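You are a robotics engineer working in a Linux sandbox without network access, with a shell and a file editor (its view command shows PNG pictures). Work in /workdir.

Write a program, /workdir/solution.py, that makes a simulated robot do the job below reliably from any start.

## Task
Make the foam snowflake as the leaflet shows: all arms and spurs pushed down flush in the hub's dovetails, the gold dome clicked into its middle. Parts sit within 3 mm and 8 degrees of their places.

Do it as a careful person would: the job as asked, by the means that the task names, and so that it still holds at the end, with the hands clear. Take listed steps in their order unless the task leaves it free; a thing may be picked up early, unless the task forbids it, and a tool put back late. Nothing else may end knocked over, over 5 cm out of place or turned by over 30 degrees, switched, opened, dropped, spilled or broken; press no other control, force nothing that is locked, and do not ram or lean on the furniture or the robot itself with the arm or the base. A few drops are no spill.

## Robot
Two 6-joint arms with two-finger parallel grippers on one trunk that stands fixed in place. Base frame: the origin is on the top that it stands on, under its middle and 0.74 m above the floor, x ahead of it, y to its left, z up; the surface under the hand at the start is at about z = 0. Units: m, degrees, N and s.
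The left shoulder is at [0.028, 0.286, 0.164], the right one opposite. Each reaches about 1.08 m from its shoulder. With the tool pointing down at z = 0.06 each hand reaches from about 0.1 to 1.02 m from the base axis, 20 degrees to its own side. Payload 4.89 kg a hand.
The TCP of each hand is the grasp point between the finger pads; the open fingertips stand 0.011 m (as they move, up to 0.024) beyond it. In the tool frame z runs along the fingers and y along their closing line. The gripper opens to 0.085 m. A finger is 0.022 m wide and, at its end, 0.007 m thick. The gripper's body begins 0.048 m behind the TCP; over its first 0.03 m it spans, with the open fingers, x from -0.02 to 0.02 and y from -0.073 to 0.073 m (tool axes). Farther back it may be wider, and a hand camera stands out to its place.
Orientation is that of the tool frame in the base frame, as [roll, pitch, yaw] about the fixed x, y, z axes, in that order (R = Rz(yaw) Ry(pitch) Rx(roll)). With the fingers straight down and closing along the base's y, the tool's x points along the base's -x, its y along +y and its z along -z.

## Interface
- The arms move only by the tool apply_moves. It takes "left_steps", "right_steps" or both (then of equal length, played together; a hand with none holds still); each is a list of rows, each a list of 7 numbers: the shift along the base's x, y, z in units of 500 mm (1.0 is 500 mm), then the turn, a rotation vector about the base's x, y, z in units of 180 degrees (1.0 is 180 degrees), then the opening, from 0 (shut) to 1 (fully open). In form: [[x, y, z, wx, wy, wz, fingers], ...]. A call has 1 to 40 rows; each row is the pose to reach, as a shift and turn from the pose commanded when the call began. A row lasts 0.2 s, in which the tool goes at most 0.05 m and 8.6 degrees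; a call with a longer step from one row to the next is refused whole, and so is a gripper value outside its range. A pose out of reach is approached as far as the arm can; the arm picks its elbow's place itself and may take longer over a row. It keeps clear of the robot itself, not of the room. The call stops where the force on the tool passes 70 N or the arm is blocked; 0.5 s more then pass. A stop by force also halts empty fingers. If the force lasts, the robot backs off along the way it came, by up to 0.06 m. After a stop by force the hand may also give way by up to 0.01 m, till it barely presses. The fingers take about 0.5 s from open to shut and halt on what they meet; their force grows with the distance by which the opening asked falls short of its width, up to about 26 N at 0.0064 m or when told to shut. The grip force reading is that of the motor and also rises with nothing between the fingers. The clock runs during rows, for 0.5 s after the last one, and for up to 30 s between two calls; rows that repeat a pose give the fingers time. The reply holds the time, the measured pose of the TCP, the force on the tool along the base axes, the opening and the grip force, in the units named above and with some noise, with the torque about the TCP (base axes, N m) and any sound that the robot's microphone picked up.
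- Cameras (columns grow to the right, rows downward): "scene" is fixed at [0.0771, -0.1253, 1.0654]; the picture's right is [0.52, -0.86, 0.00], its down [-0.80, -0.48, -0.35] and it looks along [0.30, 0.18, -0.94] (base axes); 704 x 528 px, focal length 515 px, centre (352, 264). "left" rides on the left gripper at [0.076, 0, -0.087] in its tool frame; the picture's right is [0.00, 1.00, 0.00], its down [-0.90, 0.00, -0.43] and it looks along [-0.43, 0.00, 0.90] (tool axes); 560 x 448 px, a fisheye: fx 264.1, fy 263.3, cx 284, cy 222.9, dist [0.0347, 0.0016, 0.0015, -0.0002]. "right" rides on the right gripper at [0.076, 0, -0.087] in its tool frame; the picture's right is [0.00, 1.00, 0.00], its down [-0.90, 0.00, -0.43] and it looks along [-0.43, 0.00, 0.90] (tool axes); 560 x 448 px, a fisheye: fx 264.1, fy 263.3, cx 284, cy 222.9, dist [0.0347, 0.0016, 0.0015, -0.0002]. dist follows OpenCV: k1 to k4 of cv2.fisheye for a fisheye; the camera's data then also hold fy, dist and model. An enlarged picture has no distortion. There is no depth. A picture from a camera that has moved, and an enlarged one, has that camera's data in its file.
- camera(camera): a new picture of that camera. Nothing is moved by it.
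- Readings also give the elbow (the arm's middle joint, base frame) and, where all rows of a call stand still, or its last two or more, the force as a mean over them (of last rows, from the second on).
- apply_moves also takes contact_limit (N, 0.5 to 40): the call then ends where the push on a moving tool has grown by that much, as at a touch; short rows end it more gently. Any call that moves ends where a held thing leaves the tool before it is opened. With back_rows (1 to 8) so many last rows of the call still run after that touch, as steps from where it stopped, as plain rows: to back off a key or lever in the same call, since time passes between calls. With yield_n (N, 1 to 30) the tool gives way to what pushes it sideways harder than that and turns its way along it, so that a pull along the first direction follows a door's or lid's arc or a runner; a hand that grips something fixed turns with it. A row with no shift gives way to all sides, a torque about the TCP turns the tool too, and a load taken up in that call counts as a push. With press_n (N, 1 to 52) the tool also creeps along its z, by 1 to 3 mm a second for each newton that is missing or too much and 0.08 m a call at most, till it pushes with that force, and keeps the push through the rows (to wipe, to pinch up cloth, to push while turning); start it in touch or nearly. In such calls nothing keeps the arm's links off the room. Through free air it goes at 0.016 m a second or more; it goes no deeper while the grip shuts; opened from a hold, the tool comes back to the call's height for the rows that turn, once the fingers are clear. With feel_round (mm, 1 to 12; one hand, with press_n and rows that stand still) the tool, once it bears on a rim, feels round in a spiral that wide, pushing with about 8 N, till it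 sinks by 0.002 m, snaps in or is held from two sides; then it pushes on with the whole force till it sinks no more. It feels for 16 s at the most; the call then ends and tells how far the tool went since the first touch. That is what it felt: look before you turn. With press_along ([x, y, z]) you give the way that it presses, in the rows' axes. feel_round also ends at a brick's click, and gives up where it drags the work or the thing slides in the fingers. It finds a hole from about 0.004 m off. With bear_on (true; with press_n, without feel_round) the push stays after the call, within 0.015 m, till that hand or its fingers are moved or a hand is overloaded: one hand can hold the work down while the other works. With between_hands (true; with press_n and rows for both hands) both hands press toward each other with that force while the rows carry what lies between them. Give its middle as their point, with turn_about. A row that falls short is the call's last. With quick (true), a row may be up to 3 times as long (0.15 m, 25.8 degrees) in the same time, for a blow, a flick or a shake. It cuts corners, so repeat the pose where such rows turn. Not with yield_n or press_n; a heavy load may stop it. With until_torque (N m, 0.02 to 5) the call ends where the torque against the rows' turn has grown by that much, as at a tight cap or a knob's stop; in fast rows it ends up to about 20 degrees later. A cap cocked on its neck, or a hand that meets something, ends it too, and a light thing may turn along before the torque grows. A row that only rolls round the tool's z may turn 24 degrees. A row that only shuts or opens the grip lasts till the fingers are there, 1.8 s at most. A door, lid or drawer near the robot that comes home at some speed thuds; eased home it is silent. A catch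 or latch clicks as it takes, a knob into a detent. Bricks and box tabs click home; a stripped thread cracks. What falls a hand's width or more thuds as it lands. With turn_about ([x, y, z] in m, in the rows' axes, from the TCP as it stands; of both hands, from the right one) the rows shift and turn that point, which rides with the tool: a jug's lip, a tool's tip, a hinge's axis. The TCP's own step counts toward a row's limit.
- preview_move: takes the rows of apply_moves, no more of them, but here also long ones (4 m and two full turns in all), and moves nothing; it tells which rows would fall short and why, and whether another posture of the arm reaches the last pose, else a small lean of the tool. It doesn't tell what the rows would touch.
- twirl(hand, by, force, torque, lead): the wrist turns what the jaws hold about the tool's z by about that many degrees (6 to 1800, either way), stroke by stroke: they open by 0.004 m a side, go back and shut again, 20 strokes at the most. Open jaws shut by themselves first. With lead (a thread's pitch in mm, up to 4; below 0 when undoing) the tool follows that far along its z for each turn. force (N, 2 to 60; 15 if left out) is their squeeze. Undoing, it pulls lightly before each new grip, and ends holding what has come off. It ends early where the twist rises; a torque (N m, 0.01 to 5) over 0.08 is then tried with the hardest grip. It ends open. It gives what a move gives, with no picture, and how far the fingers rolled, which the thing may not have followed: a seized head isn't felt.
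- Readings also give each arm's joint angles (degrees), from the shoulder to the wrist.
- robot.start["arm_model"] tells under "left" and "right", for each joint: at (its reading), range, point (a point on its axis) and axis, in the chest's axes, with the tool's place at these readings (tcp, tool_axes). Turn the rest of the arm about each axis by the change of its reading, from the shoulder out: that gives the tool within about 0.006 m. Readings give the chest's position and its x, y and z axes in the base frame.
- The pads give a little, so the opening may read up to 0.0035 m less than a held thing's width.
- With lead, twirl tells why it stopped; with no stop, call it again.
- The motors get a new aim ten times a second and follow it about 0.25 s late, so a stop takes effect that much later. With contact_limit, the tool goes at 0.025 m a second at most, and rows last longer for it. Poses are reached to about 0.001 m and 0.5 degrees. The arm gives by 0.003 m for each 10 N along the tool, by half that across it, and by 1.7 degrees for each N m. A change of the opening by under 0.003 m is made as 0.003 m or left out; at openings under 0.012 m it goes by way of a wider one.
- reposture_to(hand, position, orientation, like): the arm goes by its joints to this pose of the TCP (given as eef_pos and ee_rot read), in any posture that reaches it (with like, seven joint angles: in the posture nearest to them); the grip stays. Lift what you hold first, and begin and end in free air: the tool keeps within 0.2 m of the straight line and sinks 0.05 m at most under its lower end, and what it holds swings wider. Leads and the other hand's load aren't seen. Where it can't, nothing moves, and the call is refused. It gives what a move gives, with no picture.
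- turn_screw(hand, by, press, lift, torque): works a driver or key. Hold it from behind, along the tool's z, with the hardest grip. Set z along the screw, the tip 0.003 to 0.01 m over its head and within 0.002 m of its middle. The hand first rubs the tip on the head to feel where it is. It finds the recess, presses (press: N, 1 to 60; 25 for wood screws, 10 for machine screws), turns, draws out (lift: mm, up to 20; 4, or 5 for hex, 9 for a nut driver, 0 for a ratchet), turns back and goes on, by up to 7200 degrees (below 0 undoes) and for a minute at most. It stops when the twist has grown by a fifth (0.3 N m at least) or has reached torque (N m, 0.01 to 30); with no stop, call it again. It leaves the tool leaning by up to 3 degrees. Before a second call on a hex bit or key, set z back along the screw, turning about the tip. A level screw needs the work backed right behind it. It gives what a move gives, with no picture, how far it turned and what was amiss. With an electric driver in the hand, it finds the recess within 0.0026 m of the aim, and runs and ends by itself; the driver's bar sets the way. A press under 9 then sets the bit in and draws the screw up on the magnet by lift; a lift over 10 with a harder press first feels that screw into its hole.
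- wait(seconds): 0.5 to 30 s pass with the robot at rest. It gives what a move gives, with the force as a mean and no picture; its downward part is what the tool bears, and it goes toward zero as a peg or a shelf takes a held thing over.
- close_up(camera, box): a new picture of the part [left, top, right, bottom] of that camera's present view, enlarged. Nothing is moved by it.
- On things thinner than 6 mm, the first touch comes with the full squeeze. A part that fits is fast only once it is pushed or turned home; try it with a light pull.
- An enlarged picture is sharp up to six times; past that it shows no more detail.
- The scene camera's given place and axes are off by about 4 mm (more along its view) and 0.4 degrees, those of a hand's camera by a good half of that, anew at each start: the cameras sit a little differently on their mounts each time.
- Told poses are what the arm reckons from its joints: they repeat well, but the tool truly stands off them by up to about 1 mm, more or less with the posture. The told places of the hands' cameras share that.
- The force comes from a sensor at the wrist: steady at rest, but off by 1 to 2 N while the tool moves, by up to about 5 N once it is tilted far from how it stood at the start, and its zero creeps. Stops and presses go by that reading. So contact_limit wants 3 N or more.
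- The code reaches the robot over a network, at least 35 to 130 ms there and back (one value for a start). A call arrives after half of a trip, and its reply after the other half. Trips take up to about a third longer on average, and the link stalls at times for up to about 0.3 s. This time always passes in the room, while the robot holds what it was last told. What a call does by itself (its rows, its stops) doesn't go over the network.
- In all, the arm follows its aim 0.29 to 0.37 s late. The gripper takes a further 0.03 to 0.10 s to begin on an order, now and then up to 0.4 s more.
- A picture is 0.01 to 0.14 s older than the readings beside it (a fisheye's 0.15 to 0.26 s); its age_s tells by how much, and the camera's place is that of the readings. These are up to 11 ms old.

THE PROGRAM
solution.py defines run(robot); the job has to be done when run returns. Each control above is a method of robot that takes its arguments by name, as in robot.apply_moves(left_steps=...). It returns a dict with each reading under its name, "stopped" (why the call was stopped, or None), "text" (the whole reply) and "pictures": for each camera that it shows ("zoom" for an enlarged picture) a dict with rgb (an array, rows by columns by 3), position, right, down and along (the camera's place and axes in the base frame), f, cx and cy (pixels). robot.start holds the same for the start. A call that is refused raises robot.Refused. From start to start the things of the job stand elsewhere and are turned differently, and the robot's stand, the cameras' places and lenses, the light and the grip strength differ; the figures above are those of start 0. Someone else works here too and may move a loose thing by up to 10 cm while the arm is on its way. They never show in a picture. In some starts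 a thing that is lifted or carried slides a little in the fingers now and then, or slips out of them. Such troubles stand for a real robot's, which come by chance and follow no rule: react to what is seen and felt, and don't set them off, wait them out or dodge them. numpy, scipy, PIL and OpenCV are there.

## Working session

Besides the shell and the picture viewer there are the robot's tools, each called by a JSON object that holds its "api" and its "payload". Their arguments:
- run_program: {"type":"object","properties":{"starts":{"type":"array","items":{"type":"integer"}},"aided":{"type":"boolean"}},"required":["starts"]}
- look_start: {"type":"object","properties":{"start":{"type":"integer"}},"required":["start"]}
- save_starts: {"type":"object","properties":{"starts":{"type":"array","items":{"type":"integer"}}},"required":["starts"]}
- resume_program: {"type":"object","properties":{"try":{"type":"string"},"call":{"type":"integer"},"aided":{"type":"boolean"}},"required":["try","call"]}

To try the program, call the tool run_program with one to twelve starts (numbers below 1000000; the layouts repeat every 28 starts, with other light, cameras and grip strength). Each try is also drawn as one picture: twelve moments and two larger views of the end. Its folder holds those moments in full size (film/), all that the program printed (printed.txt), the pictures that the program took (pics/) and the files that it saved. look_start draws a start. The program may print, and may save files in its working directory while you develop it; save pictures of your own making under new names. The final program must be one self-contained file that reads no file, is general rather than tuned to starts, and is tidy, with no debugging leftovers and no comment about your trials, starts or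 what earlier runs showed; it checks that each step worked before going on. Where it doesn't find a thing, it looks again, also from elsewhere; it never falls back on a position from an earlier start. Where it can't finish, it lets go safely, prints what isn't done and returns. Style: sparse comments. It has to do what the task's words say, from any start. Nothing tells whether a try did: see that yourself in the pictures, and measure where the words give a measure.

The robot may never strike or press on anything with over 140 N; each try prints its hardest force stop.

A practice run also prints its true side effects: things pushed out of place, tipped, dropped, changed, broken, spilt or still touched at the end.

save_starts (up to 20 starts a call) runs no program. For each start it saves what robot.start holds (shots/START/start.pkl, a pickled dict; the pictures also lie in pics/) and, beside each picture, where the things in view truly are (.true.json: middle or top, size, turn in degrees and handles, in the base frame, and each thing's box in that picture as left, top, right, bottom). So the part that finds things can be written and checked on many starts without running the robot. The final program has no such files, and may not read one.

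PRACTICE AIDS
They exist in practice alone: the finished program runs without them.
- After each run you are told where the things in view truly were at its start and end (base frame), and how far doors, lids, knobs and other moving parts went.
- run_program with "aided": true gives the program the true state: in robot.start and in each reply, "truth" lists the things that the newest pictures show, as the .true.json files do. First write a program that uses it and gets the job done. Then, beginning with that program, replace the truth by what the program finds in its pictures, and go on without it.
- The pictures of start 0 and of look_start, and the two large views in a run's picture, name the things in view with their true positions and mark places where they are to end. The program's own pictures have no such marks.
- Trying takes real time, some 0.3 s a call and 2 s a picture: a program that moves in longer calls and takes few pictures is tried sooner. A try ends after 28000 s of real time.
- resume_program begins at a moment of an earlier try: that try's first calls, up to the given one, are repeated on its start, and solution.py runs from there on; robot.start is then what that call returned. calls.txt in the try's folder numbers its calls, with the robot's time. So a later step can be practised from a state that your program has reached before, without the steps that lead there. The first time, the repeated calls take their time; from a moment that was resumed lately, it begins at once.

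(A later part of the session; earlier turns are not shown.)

View /tmp/m0.png

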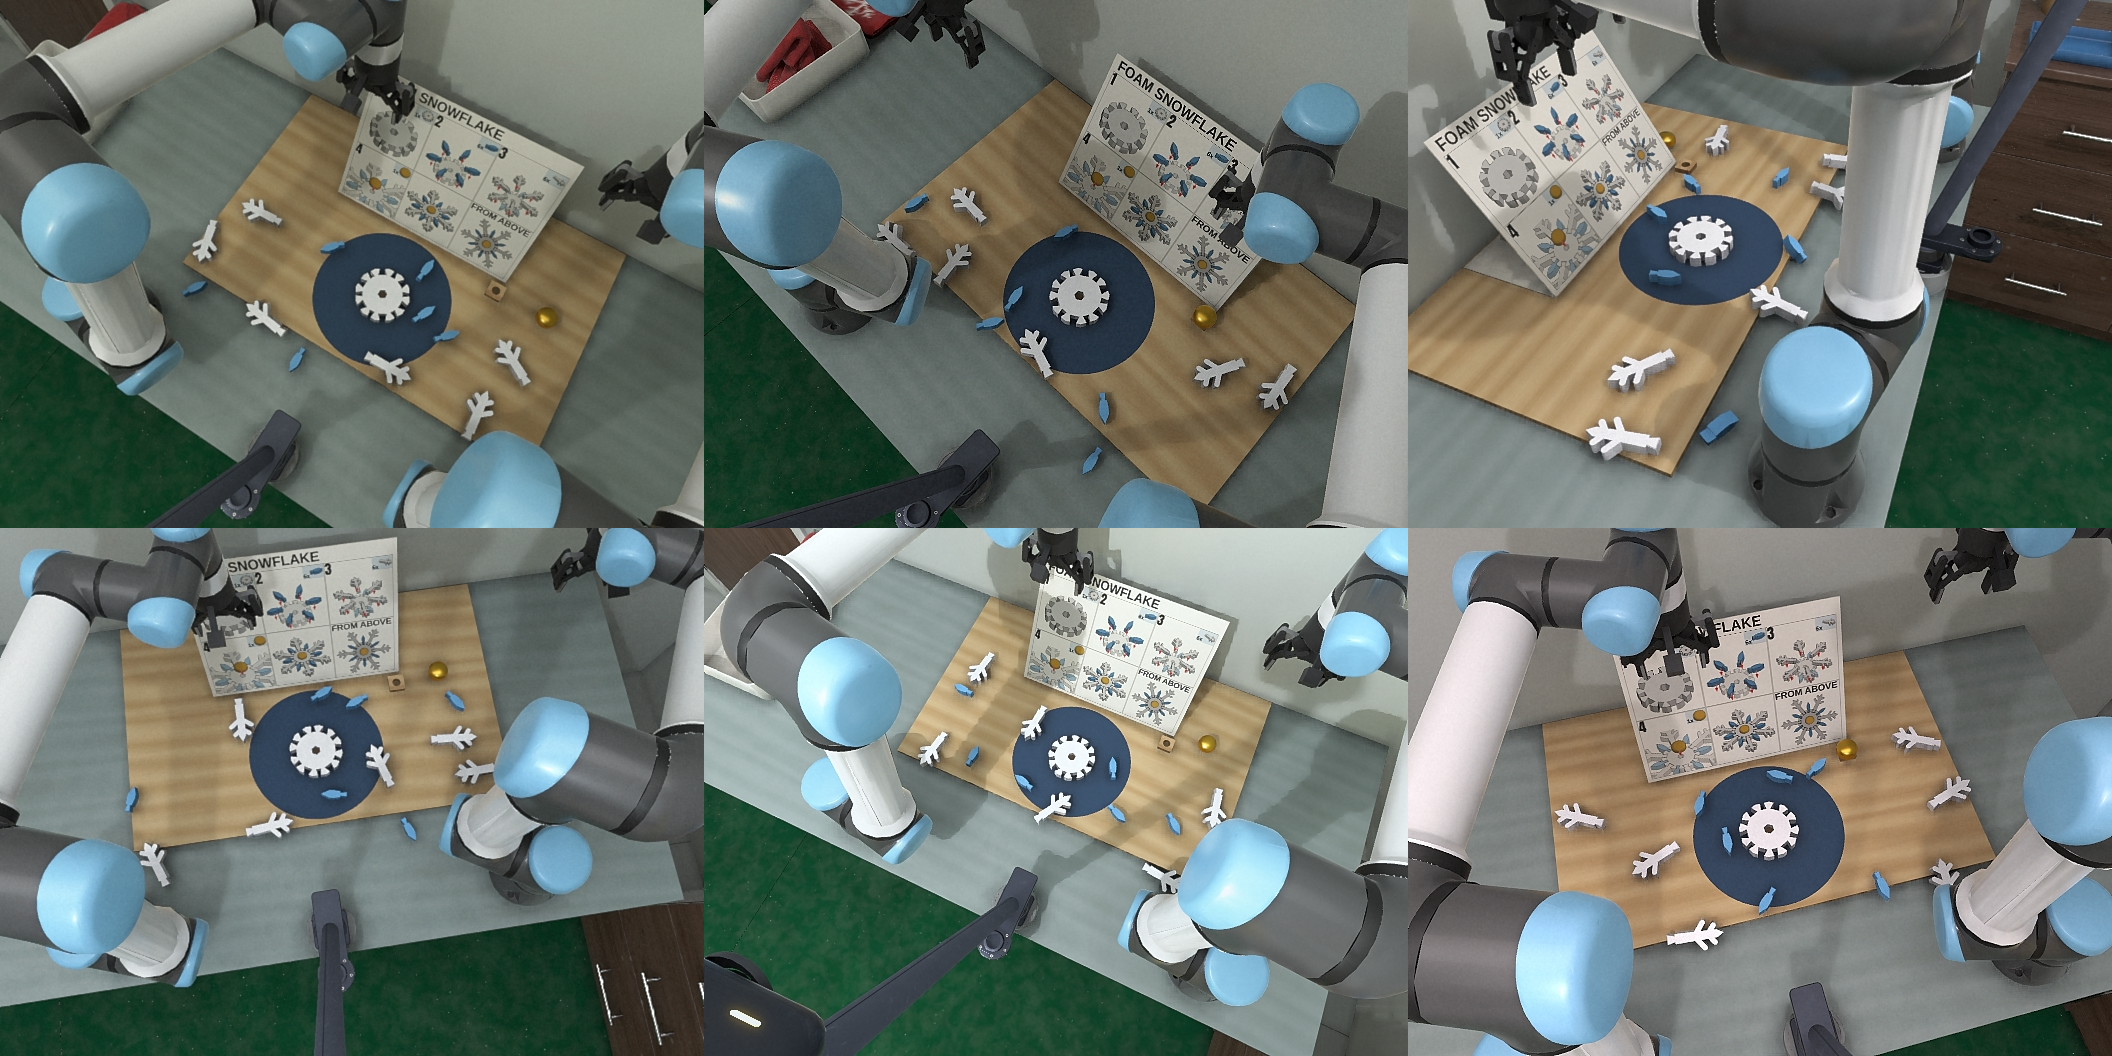

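View /tmp/m1.png

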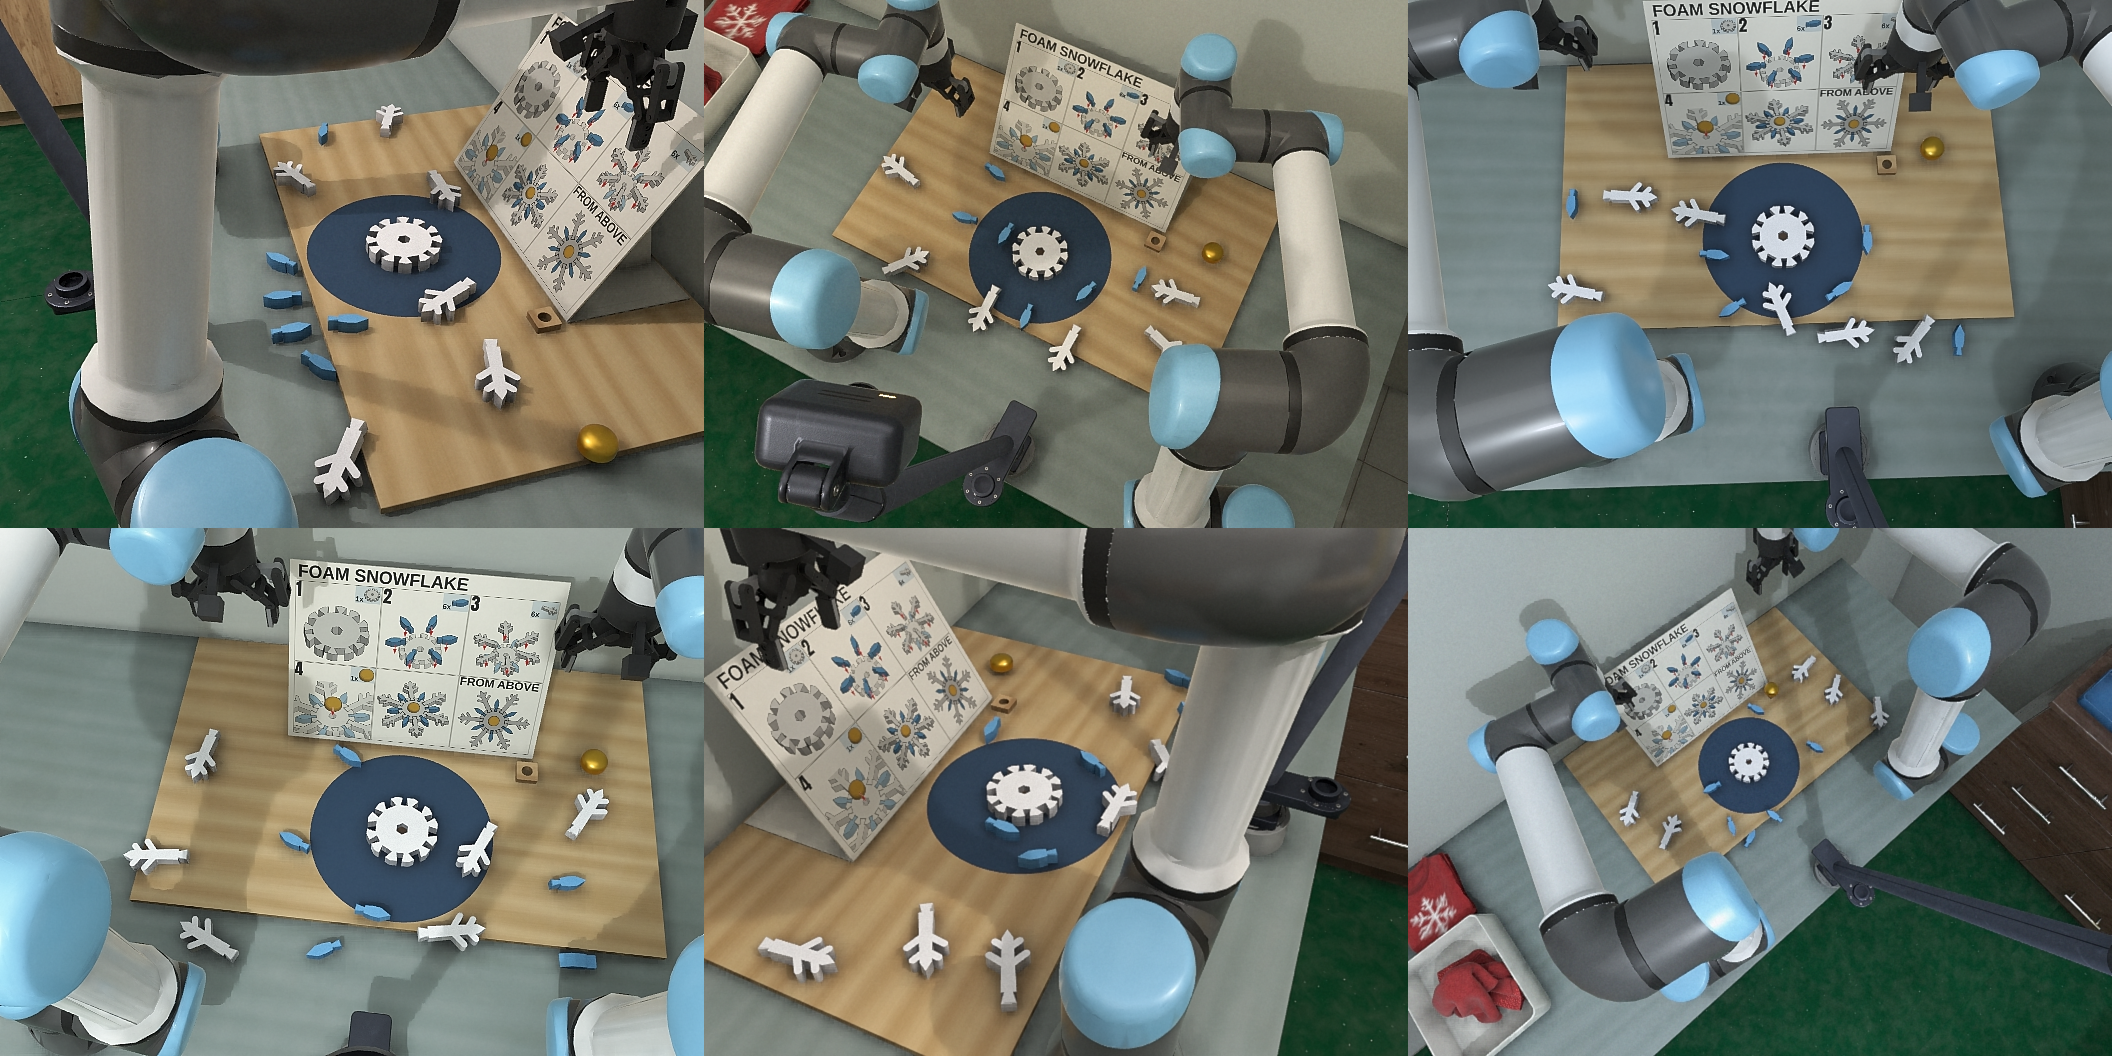

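{"api": "save_starts", "payload": {"starts": [14,15,16,17,18,19,20,21,22,23,24,25,26,27]}}

```text
shots/14: start.pkl, pics/000_scene.true.json, pics/000_right.true.json, pics/000_left.true.json
shots/15: start.pkl, pics/000_scene.true.json, pics/000_right.true.json, pics/000_left.true.json
shots/16: start.pkl, pics/000_scene.true.json, pics/000_right.true.json, pics/000_left.true.json
shots/17: start.pkl, pics/000_scene.true.json, pics/000_right.true.json, pics/000_left.true.json
shots/18: start.pkl, pics/000_scene.true.json, pics/000_right.true.json, pics/000_left.true.json
shots/19: start.pkl, pics/000_scene.true.json, pics/000_right.true.json, pics/000_left.true.json
shots/20: start.pkl, pics/000_scene.true.json, pics/000_right.true.json, pics/000_left.true.json
shots/21: start.pkl, pics/000_scene.true.json, pics/000_right.true.json, pics/000_left.true.json
shots/22: start.pkl, pics/000_scene.true.json, pics/000_right.true.json, pics/000_left.true.json
shots/23: start.pkl, pics/000_scene.true.json, pics/000_right.true.json, pics/000_left.true.json
shots/24: start.pkl, pics/000_scene.true.json, pics/000_right.true.json, pics/000_left.true.json
shots/25: start.pkl, pics/000_scene.true.json, pics/000_right.true.json, pics/000_left.true.json
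shots/26: start.pkl, pics/000_scene.true.json, pics/000_right.true.json, pics/000_left.true.json
shots/27: start.pkl, pics/000_scene.true.json, pics/000_right.true.json, pics/000_left.true.json
```

```bash
cd /workdir; cat > solution.py <<'EOF'
import numpy as np
from PIL import Image
def run(robot):
    print(robot.start.keys())
    print(robot.start.get('truth'))
    for name,box in [('leaf',[280,20,580,245]),('l1',[285,40,430,150]),('l2',[420,50,580,170]),('l3',[285,130,430,240]),('l4',[420,130,570,240]),('hub',[342,256,462,346]),('arm',[120,290,220,365]),('dome',[510,205,620,285]),('spur',[530,340,630,445])]:
        r=robot.close_up(camera='scene',box=box)
        p=r['pictures']['zoom']
        print(name,{k:v for k,v in p.items() if k!='rgb'},p['rgb'].shape)
        Image.fromarray(p['rgb']).save(name+'.png')
    print(r['text'])
EOF
```

```text
(no output)
```

{"api": "run_program", "payload": {"starts": [9], "aided": true}}

```text
start 9: the program ran to its end; ended at 3 s after 9 calls; force stops 0; side effects: none; picture: runs/003_start9/film.png
truly, at the start (base frame, m): snowflake arm middle [0.29, 0.361, 0.022], turned 97.0 degrees; snowflake spur middle [0.339, 0.149, 0.022], turned 68.0 degrees; snowflake arm middle [0.219, -0.107, 0.022], turned -80.0 degrees; snowflake spur middle [0.174, 0.081, 0.01], turned 117.0 degrees; snowflake arm middle [0.17, 0.256, 0.01], turned 65.0 degrees; snowflake spur middle [0.236, 0.013, 0.022], turned -98.0 degrees; snowflake arm middle [0.358, -0.142, 0.022], turned 154.0 degrees; snowflake spur middle [0.317, -0.282, 0.022], turned -80.0 degrees; snowflake arm middle [0.479, 0.323, 0.022], turned 170.0 degrees; snowflake spur middle [0.506, 0.082, 0.022], turned -119.0 degrees; snowflake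 arm middle [0.443, -0.316, 0.022], turned -31.0 degrees; snowflake spur middle [0.201, -0.297, 0.008], turned 94.0 degrees; centre dome middle [0.539, -0.331, 0.028], turned -99.0 degrees; snowflake leaflet middle [0.636, -0.02, 0.145], turned -90.0 degrees; snowflake kit board middle [0.479, -0.02, 0.012], turned -90.0 degrees; snowflake hub middle [0.377, -0.02, 0.022], turned -90.0 degrees
truly, at the end (base frame, m): snowflake arm middle [0.29, 0.361, 0.022], turned 97.0 degrees; snowflake spur middle [0.339, 0.149, 0.022], turned 68.0 degrees; snowflake arm middle [0.219, -0.107, 0.022], turned -80.0 degrees; snowflake spur middle [0.174, 0.081, 0.01], turned 117.0 degrees; snowflake arm middle [0.17, 0.256, 0.01], turned 65.0 degrees; snowflake spur middle [0.236, 0.013, 0.022], turned -98.0 degrees; snowflake arm middle [0.358, -0.142, 0.022], turned 154.0 degrees; snowflake spur middle [0.317, -0.282, 0.022], turned -80.0 degrees; snowflake arm middle [0.479, 0.323, 0.022], turned 170.0 degrees; snowflake spur middle [0.506, 0.082, 0.022], turned -119.0 degrees; snowflake arm middle [0.443, -0.316, 0.022], turned -31.0 degrees; snowflake spur middle [0.201, -0.297, 0.008], turned 94.0 degrees; centre dome middle [0.539, -0.331, 0.028], turned -99.0 degrees; snowflake leaflet middle [0.636, -0.02, 0.145], turned -90.0 degrees; snowflake kit board middle [0.479, -0.02, 0.012], turned -90.0 degrees; snowflake hub middle [0.377, -0.02, 0.022], turned -90.0 degrees
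'name': 'snowflake hub', 'centre': [0.377, -0.02, 0.022], 'size': [0.111, 0.111, 0.02], 'yaw': -90.0, 'tilt': 0, 'foot_top_z': [0.012, 0.032]}]
leaf {'position': array([-0.1134,  0.0032,  1.0888]), 'right': array([ 0.1089, -0.9941,  0.    ]), 'down': array([-0.8821, -0.0966, -0.461 ]), 'along': array([ 0.4583,  0.0502, -0.8874]), 'f': 1702.1, 'cx': 169.0, 'cy': 572.6, 'age_s': 0.117} (528, 704, 3)
l1 {'position': array([-0.1134,  0.0032,  1.0888]), 'right': array([ 0.1089, -0.9941,  0.    ]), 'down': array([-0.8821, -0.0966, -0.461 ]), 'along': array([ 0.4583,  0.0502, -0.8874]), 'f': 3481.6, 'cx': 325.6, 'cy': 1075.2, 'age_s': 0.111} (528, 704, 3)
l2 {'position': array([-0.1134,  0.0032,  1.0888]), 'right': array([ 0.1089, -0.9941,  0.    ]), 'down': array([-0.8821, -0.0966, -0.461 ]), 'along': array([ 0.4583,  0.0502, -0.8874]), 'f': 3191.5, 'cx': -299.2, 'cy': 941.6, 'age_s': 0.122} (528, 704, 3)
l3 {'position': array([-0.1134,  0.0032,  1.0888]), 'right': array([ 0.1089, -0.9941,  0.    ]), 'down': array([-0.8821, -0.0966, -0.461 ]), 'along': array([ 0.4583,  0.0502, -0.8874]), 'f': 3481.6, 'cx': 325.6, 'cy': 643.2, 'age_s': 0.112} (528, 704, 3)
l4 {'position': array([-0.1134,  0.0032,  1.0888]), 'right': array([ 0.1089, -0.9941,  0.    ]), 'down': array([-0.8821, -0.0966, -0.461 ]), 'along': array([ 0.4583,  0.0502, -0.8874]), 'f': 3404.2, 'cx': -319.1, 'cy': 634.8, 'age_s': 0.092} (528, 704, 3)
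hub {'position': array([-0.1134,  0.0032,  1.0888]), 'right': array([ 0.1089, -0.9941,  0.    ]), 'down': array([-0.8821, -0.0966, -0.461 ]), 'along': array([ 0.4583,  0.0502, -0.8874]), 'f': 4255.3, 'cx': 58.7, 'cy': 46.9, 'age_s': 0.093} (528, 704, 3)
arm {'position': array([-0.1134,  0.0032,  1.0888]), 'right': array([ 0.1089, -0.9941,  0.    ]), 'down': array([-0.8821, -0.0966, -0.461 ]), 'along': array([ 0.4583,  0.0502, -0.8874]), 'f': 5106.4, 'cx': 1633.3, 'cy': -183.0, 'age_s': 0.093} (528, 704, 3)
dome {'position': array([-0.1134,  0.0032,  1.0888]), 'right': array([ 0.1089, -0.9941,  0.    ]), 'down': array([-0.8821, -0.0966, -0.461 ]), 'along': array([ 0.4583,  0.0502, -0.8874]), 'f': 4642.1, 'cx': -1011.2, 'cy': 385.6, 'age_s': 0.104} (528, 704, 3)
spur {'position': array([-0.1134,  0.0032,  1.0888]), 'right': array([ 0.1089, -0.9941,  0.    ]), 'down': array([-0.8821, -0.0966, -0.461 ]), 'along': array([ 0.4583,  0.0502, -0.8874]), 'f': 3647.4, 'cx': -794.5, 'cy': -382.2, 'age_s': 0.114} (528, 704, 3)
5.03 times; it has an f, cx and cy of its own
```

```bash
cd /workdir; ls -R runs/003_start9 | head -60; cat runs/003_start9/calls.txt; python3 -c "
from PIL import Image
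import glob
d='runs/003_start9/'
import os
def f(n):
    return glob.glob(d+'**/'+n+'.png',recursive=True)[0]
W=Image.new('RGB',(704*2,528*2))
for i,n in enumerate(['l1','l2','l3','l4']): W.paste(Image.open(f(n)),(704*(i%2),528*(i//2)))
W.save('/tmp/a.png')
W=Image.new('RGB',(704*2,528*2))
for i,n in enumerate(['hub','arm','dome','spur']): W.paste(Image.open(f(n)),(704*(i%2),528*(i//2)))
W.save('/tmp/b.png')
"; cat start0/../shots/0/pics/000_left.true.json | head -c 600
```

```text
runs/003_start9:
arm.png
calls.txt
dome.png
film
film.png
hub.png
l1.png
l2.png
l3.png
l4.png
leaf.png
pics
printed.txt
solution.py
spur.png

runs/003_start9/film:
00_0s.png
01_0s.png
02_0s.png
03_0s.png
04_0s.png
05_0s.png
06_3s.png
07_3s.png
08_3s.png
09_3s.png
10_3s.png
11_3s.png

runs/003_start9/pics:
000_left.json
000_left.png
000_right.json
000_right.png
000_scene.json
000_scene.png
001_zoom.json
001_zoom.png
002_zoom.json
002_zoom.png
003_zoom.json
003_zoom.png
004_zoom.json
004_zoom.png
005_zoom.json
005_zoom.png
006_zoom.json
006_zoom.png
007_zoom.json
007_zoom.png
008_zoom.json
008_zoom.png
009_zoom.json
009_zoom.png
1 0.1 s close_up
2 0.3 s close_up
3 0.8 s close_up
4 1.1 s close_up
5 1.4 s close_up
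6 1.7 s close_up
7 2.0 s close_up
8 2.3 s close_up
9 2.6 s close_up
{"time_s": 0.0, "things": [{"name": "snowflake arm", "centre": [0.284, 0.366, 0.022], "size": [0.1, 0.054, 0.02], "yaw": -162.0, "tilt": 0, "foot_top_z": [0.012, 0.032], "box": [418, -72, 489, -6]}, {"name": "snowflake spur", "centre": [0.186, 0.33, 0.01], "size": [0.054, 0.016, 0.02], "yaw": -30.0, "tilt": 0, "foot_top_z": [0.0, 0.02]}, {"name": "snowflake arm", "centre": [0.252, -0.106, 0.022], "size": [0.1, 0.054, 0.02], "yaw": -88.0, "tilt": 0, "foot_top_z": [0.012, 0.032], "box": [69, -69, 138, -30]}, {"name": "snowflake spur", "centre": [0.474, -0.072, 0.022], "size": [0.054, 0.016, 0.02
```

View /tmp/a.png

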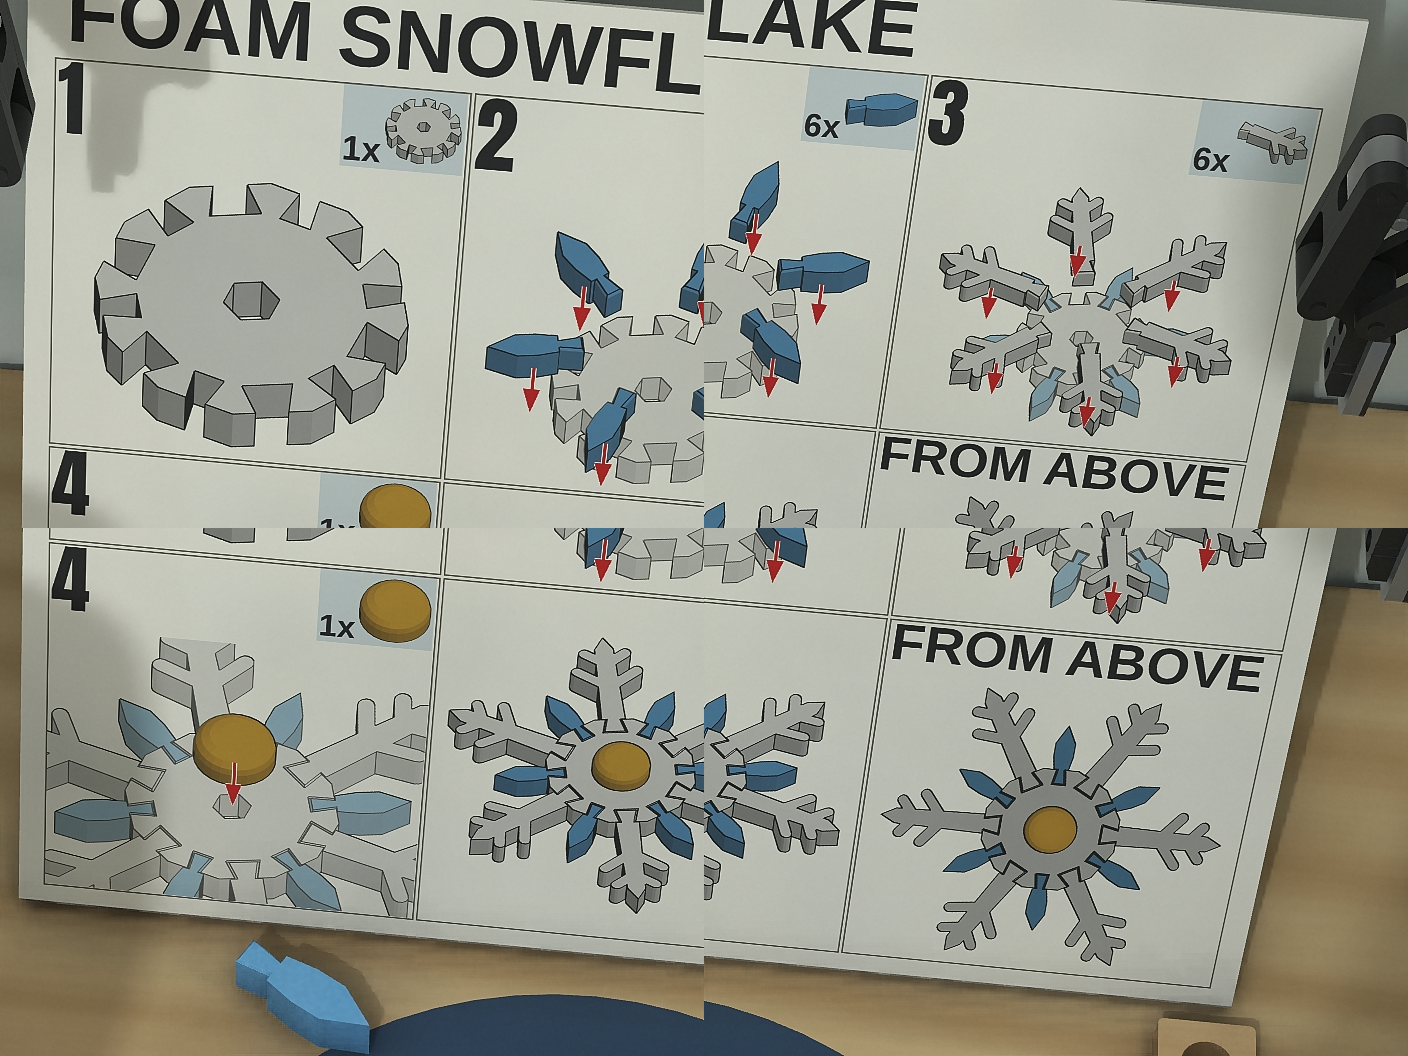

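View /tmp/b.png

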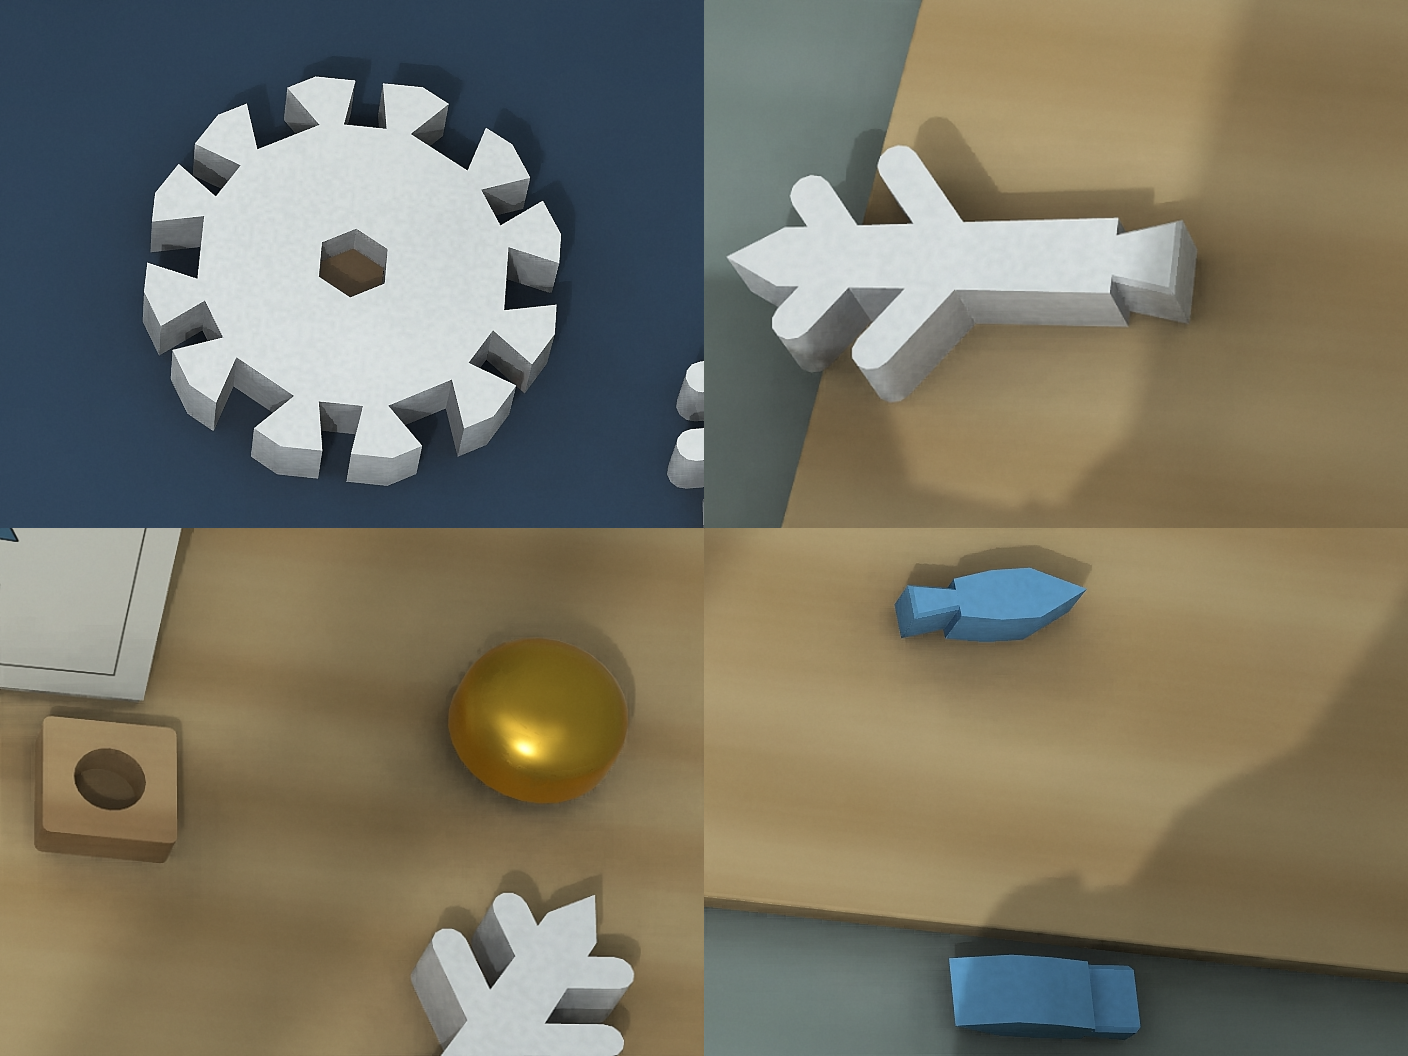

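```bash
cd /workdir; python3 -c "
import json,pickle,numpy as np
allp=[]
for s in range(28):
    T={}
    for c in ['scene','left','right']:
        for x in json.load(open(f'shots/{s}/pics/000_{c}.true.json'))['things']:
            T[(x['name'],tuple(x['centre']))]=x
    T=list(T.values())
    hub=[x for x in T if 'hub' in x['name']][0]; h=np.array(hub['centre'])
    d=pickle.load(open(f'shots/{s}/start.pkl','rb'))
    dome=[x for x in T if 'dome' in x['name']][0]
    print(s,len(T),'hub',hub['centre'],hub['yaw'],'dome',np.round(np.array(dome['centre'])-h,3),dome['tilt'],'odd',[(x['name'][10:],x['centre'][:2],x['yaw'],x['tilt']) for x in T if x['tilt']>0], 'L',d['left_eef_pos'],'R',d['right_eef_pos'], set(x['name'] for x in T if not any(k in x['name'] for k in ['snowflake','dome'])))
    for x in T:
        if x['name'][10:] in('arm','spur'): allp.append((x['name'][10:]=='arm',*x['centre'],*(np.array(x['centre'])-h)[:2]))
a=np.array(allp)
for k in (0,1): print(a[a[:,0]==k].min(0),a[a[:,0]==k].max(0), np.sort(np.hypot(*a[a[:,0]==k][:,4:].T))[:5])
for s in range(0,28,4):
    d=pickle.load(open(f'shots/{s}/start.pkl','rb'))
    print(s,d['chest position'],d['arm_model']['left']['point'][0],d['arm_model']['right']['point'][0],d['pictures']['left']['f'],d['pictures']['right']['f'],d['pictures']['scene']['position'],d['left_ee_rot'],d['right_ee_rot'])
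"
```

```text
0 16 hub [0.377, -0.02, 0.022] -90.0 dome [ 0.134 -0.315  0.006] 0 odd [('arm', [0.211, 0.161], 83.0, 24)] L [0.6098, 0.1498, 0.272] R [0.5947, -0.3204, 0.3465] set()
1 16 hub [0.377, 0.08, 0.022] -90.0 dome [ 0.134 -0.2    0.007] 0 odd [('arm', [0.213, 0.431], 90.0, 24)] L [0.4886, 0.4983, 0.29] R [0.5534, -0.0884, 0.2844] set()
2 16 hub [0.377, 0.08, 0.022] -90.0 dome [ 0.214 -0.261  0.006] 0 odd [('arm', [0.195, 0.173], -3.0, 10), ('arm', [0.207, -0.256], -153.0, 13), ('spur', [0.214, 0.038], -28.0, 29), ('spur', [0.191, 0.403], -118.0, 90), ('arm', [0.194, -0.142], -178.0, 9)] L [0.5283, 0.1898, 0.3526] R [0.652, -0.2169, 0.2883] set()
3 16 hub [0.377, -0.02, 0.022] -90.0 dome [ 0.145 -0.296  0.006] 0 odd [('arm', [0.186, 0.342], 20.0, 9)] L [0.551, 0.1053, 0.283] R [0.558, -0.5627, 0.2595] set()
4 16 hub [0.377, 0.03, 0.022] -90.0 dome [ 0.172 -0.292  0.006] 0 odd [('arm', [0.198, -0.279], -98.0, 16)] L [0.6208, 0.1792, 0.296] R [0.5977, -0.3198, 0.3143] set()
5 16 hub [0.377, -0.02, 0.022] -90.0 dome [ 0.134 -0.2    0.007] 0 odd [('arm', [0.193, -0.314], -1.0, 9), ('arm', [0.214, 0.157], -95.0, 24)] L [0.5539, 0.0913, 0.3469] R [0.5992, -0.4109, 0.3336] set()
6 16 hub [0.377, 0.08, 0.022] -90.0 dome [ 0.096 -0.403  0.006] 0 odd [('arm', [0.195, -0.267], -126.0, 10)] L [0.5846, 0.332, 0.3473] R [0.5514, -0.103, 0.3035] set()
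7 16 hub [0.377, 0.13, 0.022] -90.0 dome [ 0.161 -0.316  0.006] 0 odd [('arm', [0.219, 0.17], 180.0, 15), ('arm', [0.22, -0.008], 177.0, 15)] L [0.4649, 0.3789, 0.2831] R [0.5585, -0.057, 0.2758] set()
8 16 hub [0.377, 0.08, 0.022] -90.0 dome [ 0.161 -0.286  0.006] 0 odd [('arm', [0.199, -0.025], -84.0, 18), ('arm', [0.183, -0.143], 140.0, 9)] L [0.5757, 0.4124, 0.3033] R [0.5528, -0.0956, 0.2533] set()
9 16 hub [0.377, -0.02, 0.022] -90.0 dome [ 0.162 -0.311  0.006] 0 odd [('spur', [0.201, -0.297], 94.0, 90)] L [0.5126, 0.2289, 0.3511] R [0.5001, -0.2542, 0.3288] set()
10 16 hub [0.327, 0.08, 0.022] -90.0 dome [ 0.19  -0.303  0.006] 0 odd [('arm', [0.15, -0.072], 131.0, 12), ('spur', [0.151, -0.219], -24.0, 17)] L [0.4999, 0.2541, 0.3456] R [0.5852, -0.1814, 0.2748] set()
11 16 hub [0.377, -0.02, 0.022] -90.0 dome [ 0.134 -0.2    0.007] 0 odd [('spur', [0.215, 0.026], 18.0, 27)] L [0.5906, 0.1983, 0.2724] R [0.6438, -0.3253, 0.2748] set()
12 16 hub [0.327, -0.02, 0.022] -90.0 dome [ 0.206 -0.267  0.006] 0 odd [('spur', [0.147, -0.217], 36.0, 13)] L [0.5503, 0.1099, 0.3085] R [0.4899, -0.4064, 0.3565] set()
13 16 hub [0.377, 0.03, 0.022] -90.0 dome [ 0.051 -0.402  0.006] 0 odd [('spur', [0.215, 0.054], 15.0, 27)] L [0.5042, 0.2469, 0.3158] R [0.5209, -0.207, 0.3339] set()
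14 16 hub [0.377, -0.02, 0.022] -90.0 dome [ 0.173 -0.289  0.006] 0 odd [('spur', [0.19, -0.008], 172.0, 90), ('arm', [0.204, 0.188], -38.0, 12)] L [0.5246, 0.1995, 0.2654] R [0.5077, -0.2388, 0.3307] set()
15 16 hub [0.377, 0.03, 0.022] -90.0 dome [ 0.172 -0.26   0.006] 0 odd [('arm', [0.191, -0.1], -173.0, 9)] L [0.5135, 0.2267, 0.3175] R [0.5894, -0.1958, 0.3424] set()
16 16 hub [0.377, 0.03, 0.022] -90.0 dome [ 0.156 -0.339  0.006] 0 odd [('spur', [0.196, 0.075], -112.0, 90), ('arm', [0.197, -0.149], 54.0, 12)] L [0.4724, 0.3029, 0.3491] R [0.542, -0.1434, 0.3575] set()
17 16 hub [0.377, -0.02, 0.022] -90.0 dome [ 0.183 -0.264  0.006] 0 odd [('arm', [0.192, 0.288], 153.0, 10), ('spur', [0.2, 0.092], -92.0, 90)] L [0.6182, 0.0522, 0.2685] R [0.6103, -0.4284, 0.3079] set()
18 16 hub [0.377, -0.02, 0.022] -90.0 dome [ 0.151 -0.272  0.006] 0 odd [('spur', [0.198, 0.031], 114.0, 90), ('arm', [0.183, 0.245], -149.0, 9)] L [0.5241, 0.1998, 0.3134] R [0.5868, -0.2816, 0.3054] set()
19 16 hub [0.377, -0.02, 0.022] -90.0 dome [ 0.161 -0.263  0.006] 0 odd [('arm', [0.196, -0.301], 85.0, 16)] L [0.5404, 0.1515, 0.3362] R [0.5038, -0.3355, 0.3322] set()
20 16 hub [0.327, -0.02, 0.022] -90.0 dome [ 0.134 -0.2    0.007] 0 odd [] L [0.3887, -0.0059, 0.3475] R [0.505, -0.5445, 0.2863] set()
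21 16 hub [0.377, -0.02, 0.022] -90.0 dome [ 0.134 -0.2    0.007] 0 odd [('spur', [0.208, 0.343], 28.0, 21), ('arm', [0.183, -0.087], -10.0, 8), ('arm', [0.193, 0.226], -93.0, 14), ('spur', [0.191, -0.243], -113.0, 90)] L [0.5431, 0.1432, 0.3479] R [0.5075, -0.2416, 0.2768] set()
22 16 hub [0.377, -0.02, 0.022] -90.0 dome [ 0.134 -0.2    0.007] 0 odd [] L [0.5289, 0.1901, 0.3283] R [0.647, -0.375, 0.3195] set()
23 16 hub [0.327, -0.02, 0.022] -90.0 dome [ 0.163 -0.258  0.006] 0 odd [] L [0.553, 0.3087, 0.2967] R [0.5472, -0.1218, 0.2842] set()
24 16 hub [0.377, -0.02, 0.022] -90.0 dome [ 0.134 -0.2    0.007] 0 odd [] L [0.6147, 0.1962, 0.3197] R [0.5459, -0.3779, 0.3072] set()
25 16 hub [0.327, 0.13, 0.022] -90.0 dome [ 0.156 -0.254  0.006] 0 odd [] L [0.448, 0.4172, 0.3487] R [0.5607, -0.0205, 0.2554] set()
26 16 hub [0.377, -0.02, 0.022] -90.0 dome [ 0.153 -0.324  0.006] 0 odd [('spur', [0.201, -0.205], -1.0, 17), ('arm', [0.189, -0.1], 141.0, 10)] L [0.5508, 0.1072, 0.3353] R [0.6461, -0.3918, 0.2627] set()
27 16 hub [0.377, 0.08, 0.022] -90.0 dome [ 0.169 -0.311  0.006] 0 odd [('spur', [0.202, -0.274], -126.0, 90)] L [0.5526, 0.0957, 0.2739] R [0.6836, -0.3534, 0.2791] set()
[ 0.     0.128 -0.401  0.008 -0.208 -0.391] [0.    0.507 0.467 0.022 0.13  0.404] [0.0791012  0.0830542  0.0830542  0.08668333 0.08769265]
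[ 1.     0.123 -0.416  0.01  -0.207 -0.399] [1.    0.51  0.486 0.023 0.135 0.401] [0.12347064 0.12491997 0.12712199 0.13138112 0.13167384]
0 [0.0003, -0.0001, 0.1638] [0.06, 0.42, 0.0] [0.06, -0.42, 0.0] 264.1 264.1 [ 0.0771 -0.1253  1.0654] [-180.0, 0.0, 180.0] [-180.0, 0.0, -179.8]
4 [-0.0001, 0.0001, 0.164] [0.06, 0.42, 0.0] [0.06, -0.42, 0.0] 264.1 264.1 [-0.019  -0.1094  1.0546] [-180.0, 0.0, 180.0] [-180.0, 0.0, -179.9]
8 [-0.0001, 0.0001, 0.1641] [0.06, 0.42, 0.0] [0.06, -0.42, 0.0] 264.1 264.1 [0.099  0.1255 1.1109] [180.0, 0.0, 180.0] [179.9, 0.0, 180.0]
12 [0.0001, 0.0, 0.1639] [0.06, 0.42, 0.0] [0.06, -0.42, 0.0] 264.1 264.1 [ 0.029  -0.0418  1.1176] [180.0, 0.0, -179.9] [-179.9, 0.0, -179.9]
16 [-0.0001, -0.0001, 0.1639] [0.06, 0.42, 0.0] [0.06, -0.42, 0.0] 264.1 264.1 [-0.0117  0.8711  0.6506] [-180.0, 0.0, 180.0] [-180.0, 0.0, 179.9]
20 [-0.0001, 0.0, 0.164] [0.06, 0.42, 0.0] [0.06, -0.42, 0.0] 264.1 264.1 [-0.0511 -0.0544  1.194 ] [-180.0, 0.0, -179.9] [-180.0, 0.0, -180.0]
24 [-0.0001, -0.0001, 0.1641] [0.06, 0.42, 0.0] [0.06, -0.42, 0.0] 264.1 264.1 [0.0828 0.042  1.0553] [180.0, 0.0, -180.0] [-179.8, 0.0, -179.9]
```

View /workdir/runs/003_start9/film.png

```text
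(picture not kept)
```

```bash
mkdir -p /workdir/dev; cd /workdir; cat > dev/base.py <<'EOF'
import time, pickle
import numpy as np, cv2
from scipy.spatial.transform import Rotation as Rot

def rz(deg): return Rot.from_euler('z',deg,degrees=True).as_matrix()
def rx(deg): return Rot.from_euler('x',deg,degrees=True).as_matrix()
def ry(deg): return Rot.from_euler('y',deg,degrees=True).as_matrix()
DOWN=np.diag([-1.,1,-1])
class H:
    def __init__(s,robot):
        s.r=robot; s.last=robot.start; s.open={'left':1.,'right':1.}; s.n=0
    def pose(s,h):
        return np.array(s.last[h+'_eef_pos'],float),Rot.from_euler('xyz',s.last[h+'_ee_rot'],degrees=True).as_matrix()
    def go(s,h,p=None,R=None,op=None,step=.04,hold=1,turn=None,**kw):
        p0,R0=s.pose(h)
        d=np.zeros(3) if p is None else np.array(p)-p0
        w=np.zeros(3) if R is None else Rot.from_matrix(R@R0.T).as_rotvec(degrees=True)
        if op is not None: s.open[h]=op
        n=int(max(1,np.ceil(np.linalg.norm(d)/step),np.ceil(np.linalg.norm(w)/8)))
        rows=[[*(d*(i+1)/n/.5),*(w*(i+1)/n/180),s.open[h]] for i in range(n)]
        rows+=[rows[-1]]*hold
        t=time.time()
        s.last=s.r.apply_moves(**{h+'_steps':[[float(v) for v in r] for r in rows]},**kw)
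        L=s.last
        print('go',h,'t',L['t'],'rt %.1f'%(time.time()-t),L[h+'_eef_pos'],L[h+'_ee_rot'],'F',L[h+'_wrist_force'],'T',L[h+'_torque'],'gap',L[h+'_finger_gap'],L[h+'_grasp_force'],L[h+'_joint angles'],L['stopped'],list(L['pictures']))
        return L
    def snap(s,h,name,box=None):
        t=time.time()
        r=s.r.camera(camera=h) if box is None else s.r.close_up(camera=h,box=[int(b) for b in box])
        p=r['pictures'][h if box is None else 'zoom']
        p=dict(p); 
        if h!='scene': p['pose']=s.pose(h); p['gap']=s.last[h+'_finger_gap']
        p['truth']=r.get('truth'); p['box']=box
        pickle.dump(p,open(name+'.pkl','wb')); cv2.imwrite(name+'.png',p['rgb'][:,:,::-1])
        print('snap',name,'rt %.1f'%(time.time()-t),p['rgb'].shape,{k:v for k,v in p.items() if k in('f','cx','cy','along','position','age_s')},list(r.keys())[:6])
        return p
def proj(c,P):
    P=np.atleast_2d(P)-c['position']; X=P@np.array([c['right'],c['down'],c['along']]).T
    if c.get('model')=='fisheye':
        r=np.hypot(X[:,0],X[:,1])+1e-12; th=np.arctan2(r,X[:,2]); k=c['dist']
        td=th*(1+k[0]*th**2+k[1]*th**4+k[2]*th**6+k[3]*th**8)
        return np.c_[c['f']*td*X[:,0]/r+c['cx'],c['fy']*td*X[:,1]/r+c['cy']]
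    return X[:,:2]/X[:,2:]*c['f']+[c['cx'],c['cy']]
def boxof(c,P,m=6):
    u=proj(c,P); return [*(u.min(0)-m),*(u.max(0)+m)]
def cube(c,r,z0,z1):
    return np.array([[c[0]+a*r,c[1]+b*r,z] for a in(-1,1) for b in(-1,1) for z in(z0,z1)])
EOF
cat dev/base.py - > solution.py <<'EOF'
def run(robot):
    h=H(robot); r='right'
    hub=np.array([.377,-.02,.032])
    h.go('left',[.45,.42,.36])
    h.go(r,[.40,-.25,.33])
    # straight-down camera views of the hub
    for i,(yaw,tilt,dist) in enumerate([(0,25.5,.2),(90,25.5,.2),(0,0,.2),(90,0,.2),(-90,0,.2)]):
        R=rz(yaw)@ry(tilt)@DOWN
        along=R@np.array([-.43,0,.903]); cam=hub-along*dist
        h.go(r,cam-R@np.array([.076,0,-.087]),R,hold=3)
        c=h.snap(r,f'hubf{i}')
        h.snap(r,f'hubz{i}',boxof(c,cube(hub,.056,.012,.032),2))
    print(h.last['text'])
    for nm,P,rad,yaw in [('arm',[.358,-.142,.032],.05,64),('spur',[.317,-.282,.032],.03,10),('dome',[.539,-.331,.035],.03,0)]:
        for i,(tilt,dist) in enumerate([(25.5,.17),(-10,.17)]):
            R=rz(yaw)@ry(tilt)@DOWN
            along=R@np.array([-.43,0,.903]); cam=np.array(P)-along*dist
            h.go(r,cam-R@np.array([.076,0,-.087]),R,hold=3)
            c=h.snap(r,f'{nm}f{i}')
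            h.snap(r,f'{nm}z{i}',boxof(c,cube(P,rad,.012,.032),2))
    # dome from the side
    R=ry(-40)@DOWN; P=np.array([.539,-.331,.022])
    along=R@np.array([-.43,0,.903]); cam=P-along*.33
    h.go(r,cam-R@np.array([.076,0,-.087]),R,hold=3)
    c=h.snap(r,'domef2'); h.snap(r,'domez2',boxof(c,cube(P,.03,.012,.045),2))
    h.go(r,[.36,-.3,.2],DOWN)
    for g in (0,.2,.5):
        h.go(r,op=g,hold=4); h.snap(r,f'grip{g}')
    h.snap(r,'gripz',[200,200,368,330])
    h.snap('scene','sc')
    print(robot.preview_move(right_steps=[[0,0,0,0,0,.5,1],[0,0,0,0,0,1,1],[0,0,0,0,0,1.5,1],[1.4,0,0,0,0,0,1]]))
EOF
```

```text
(no output)
```

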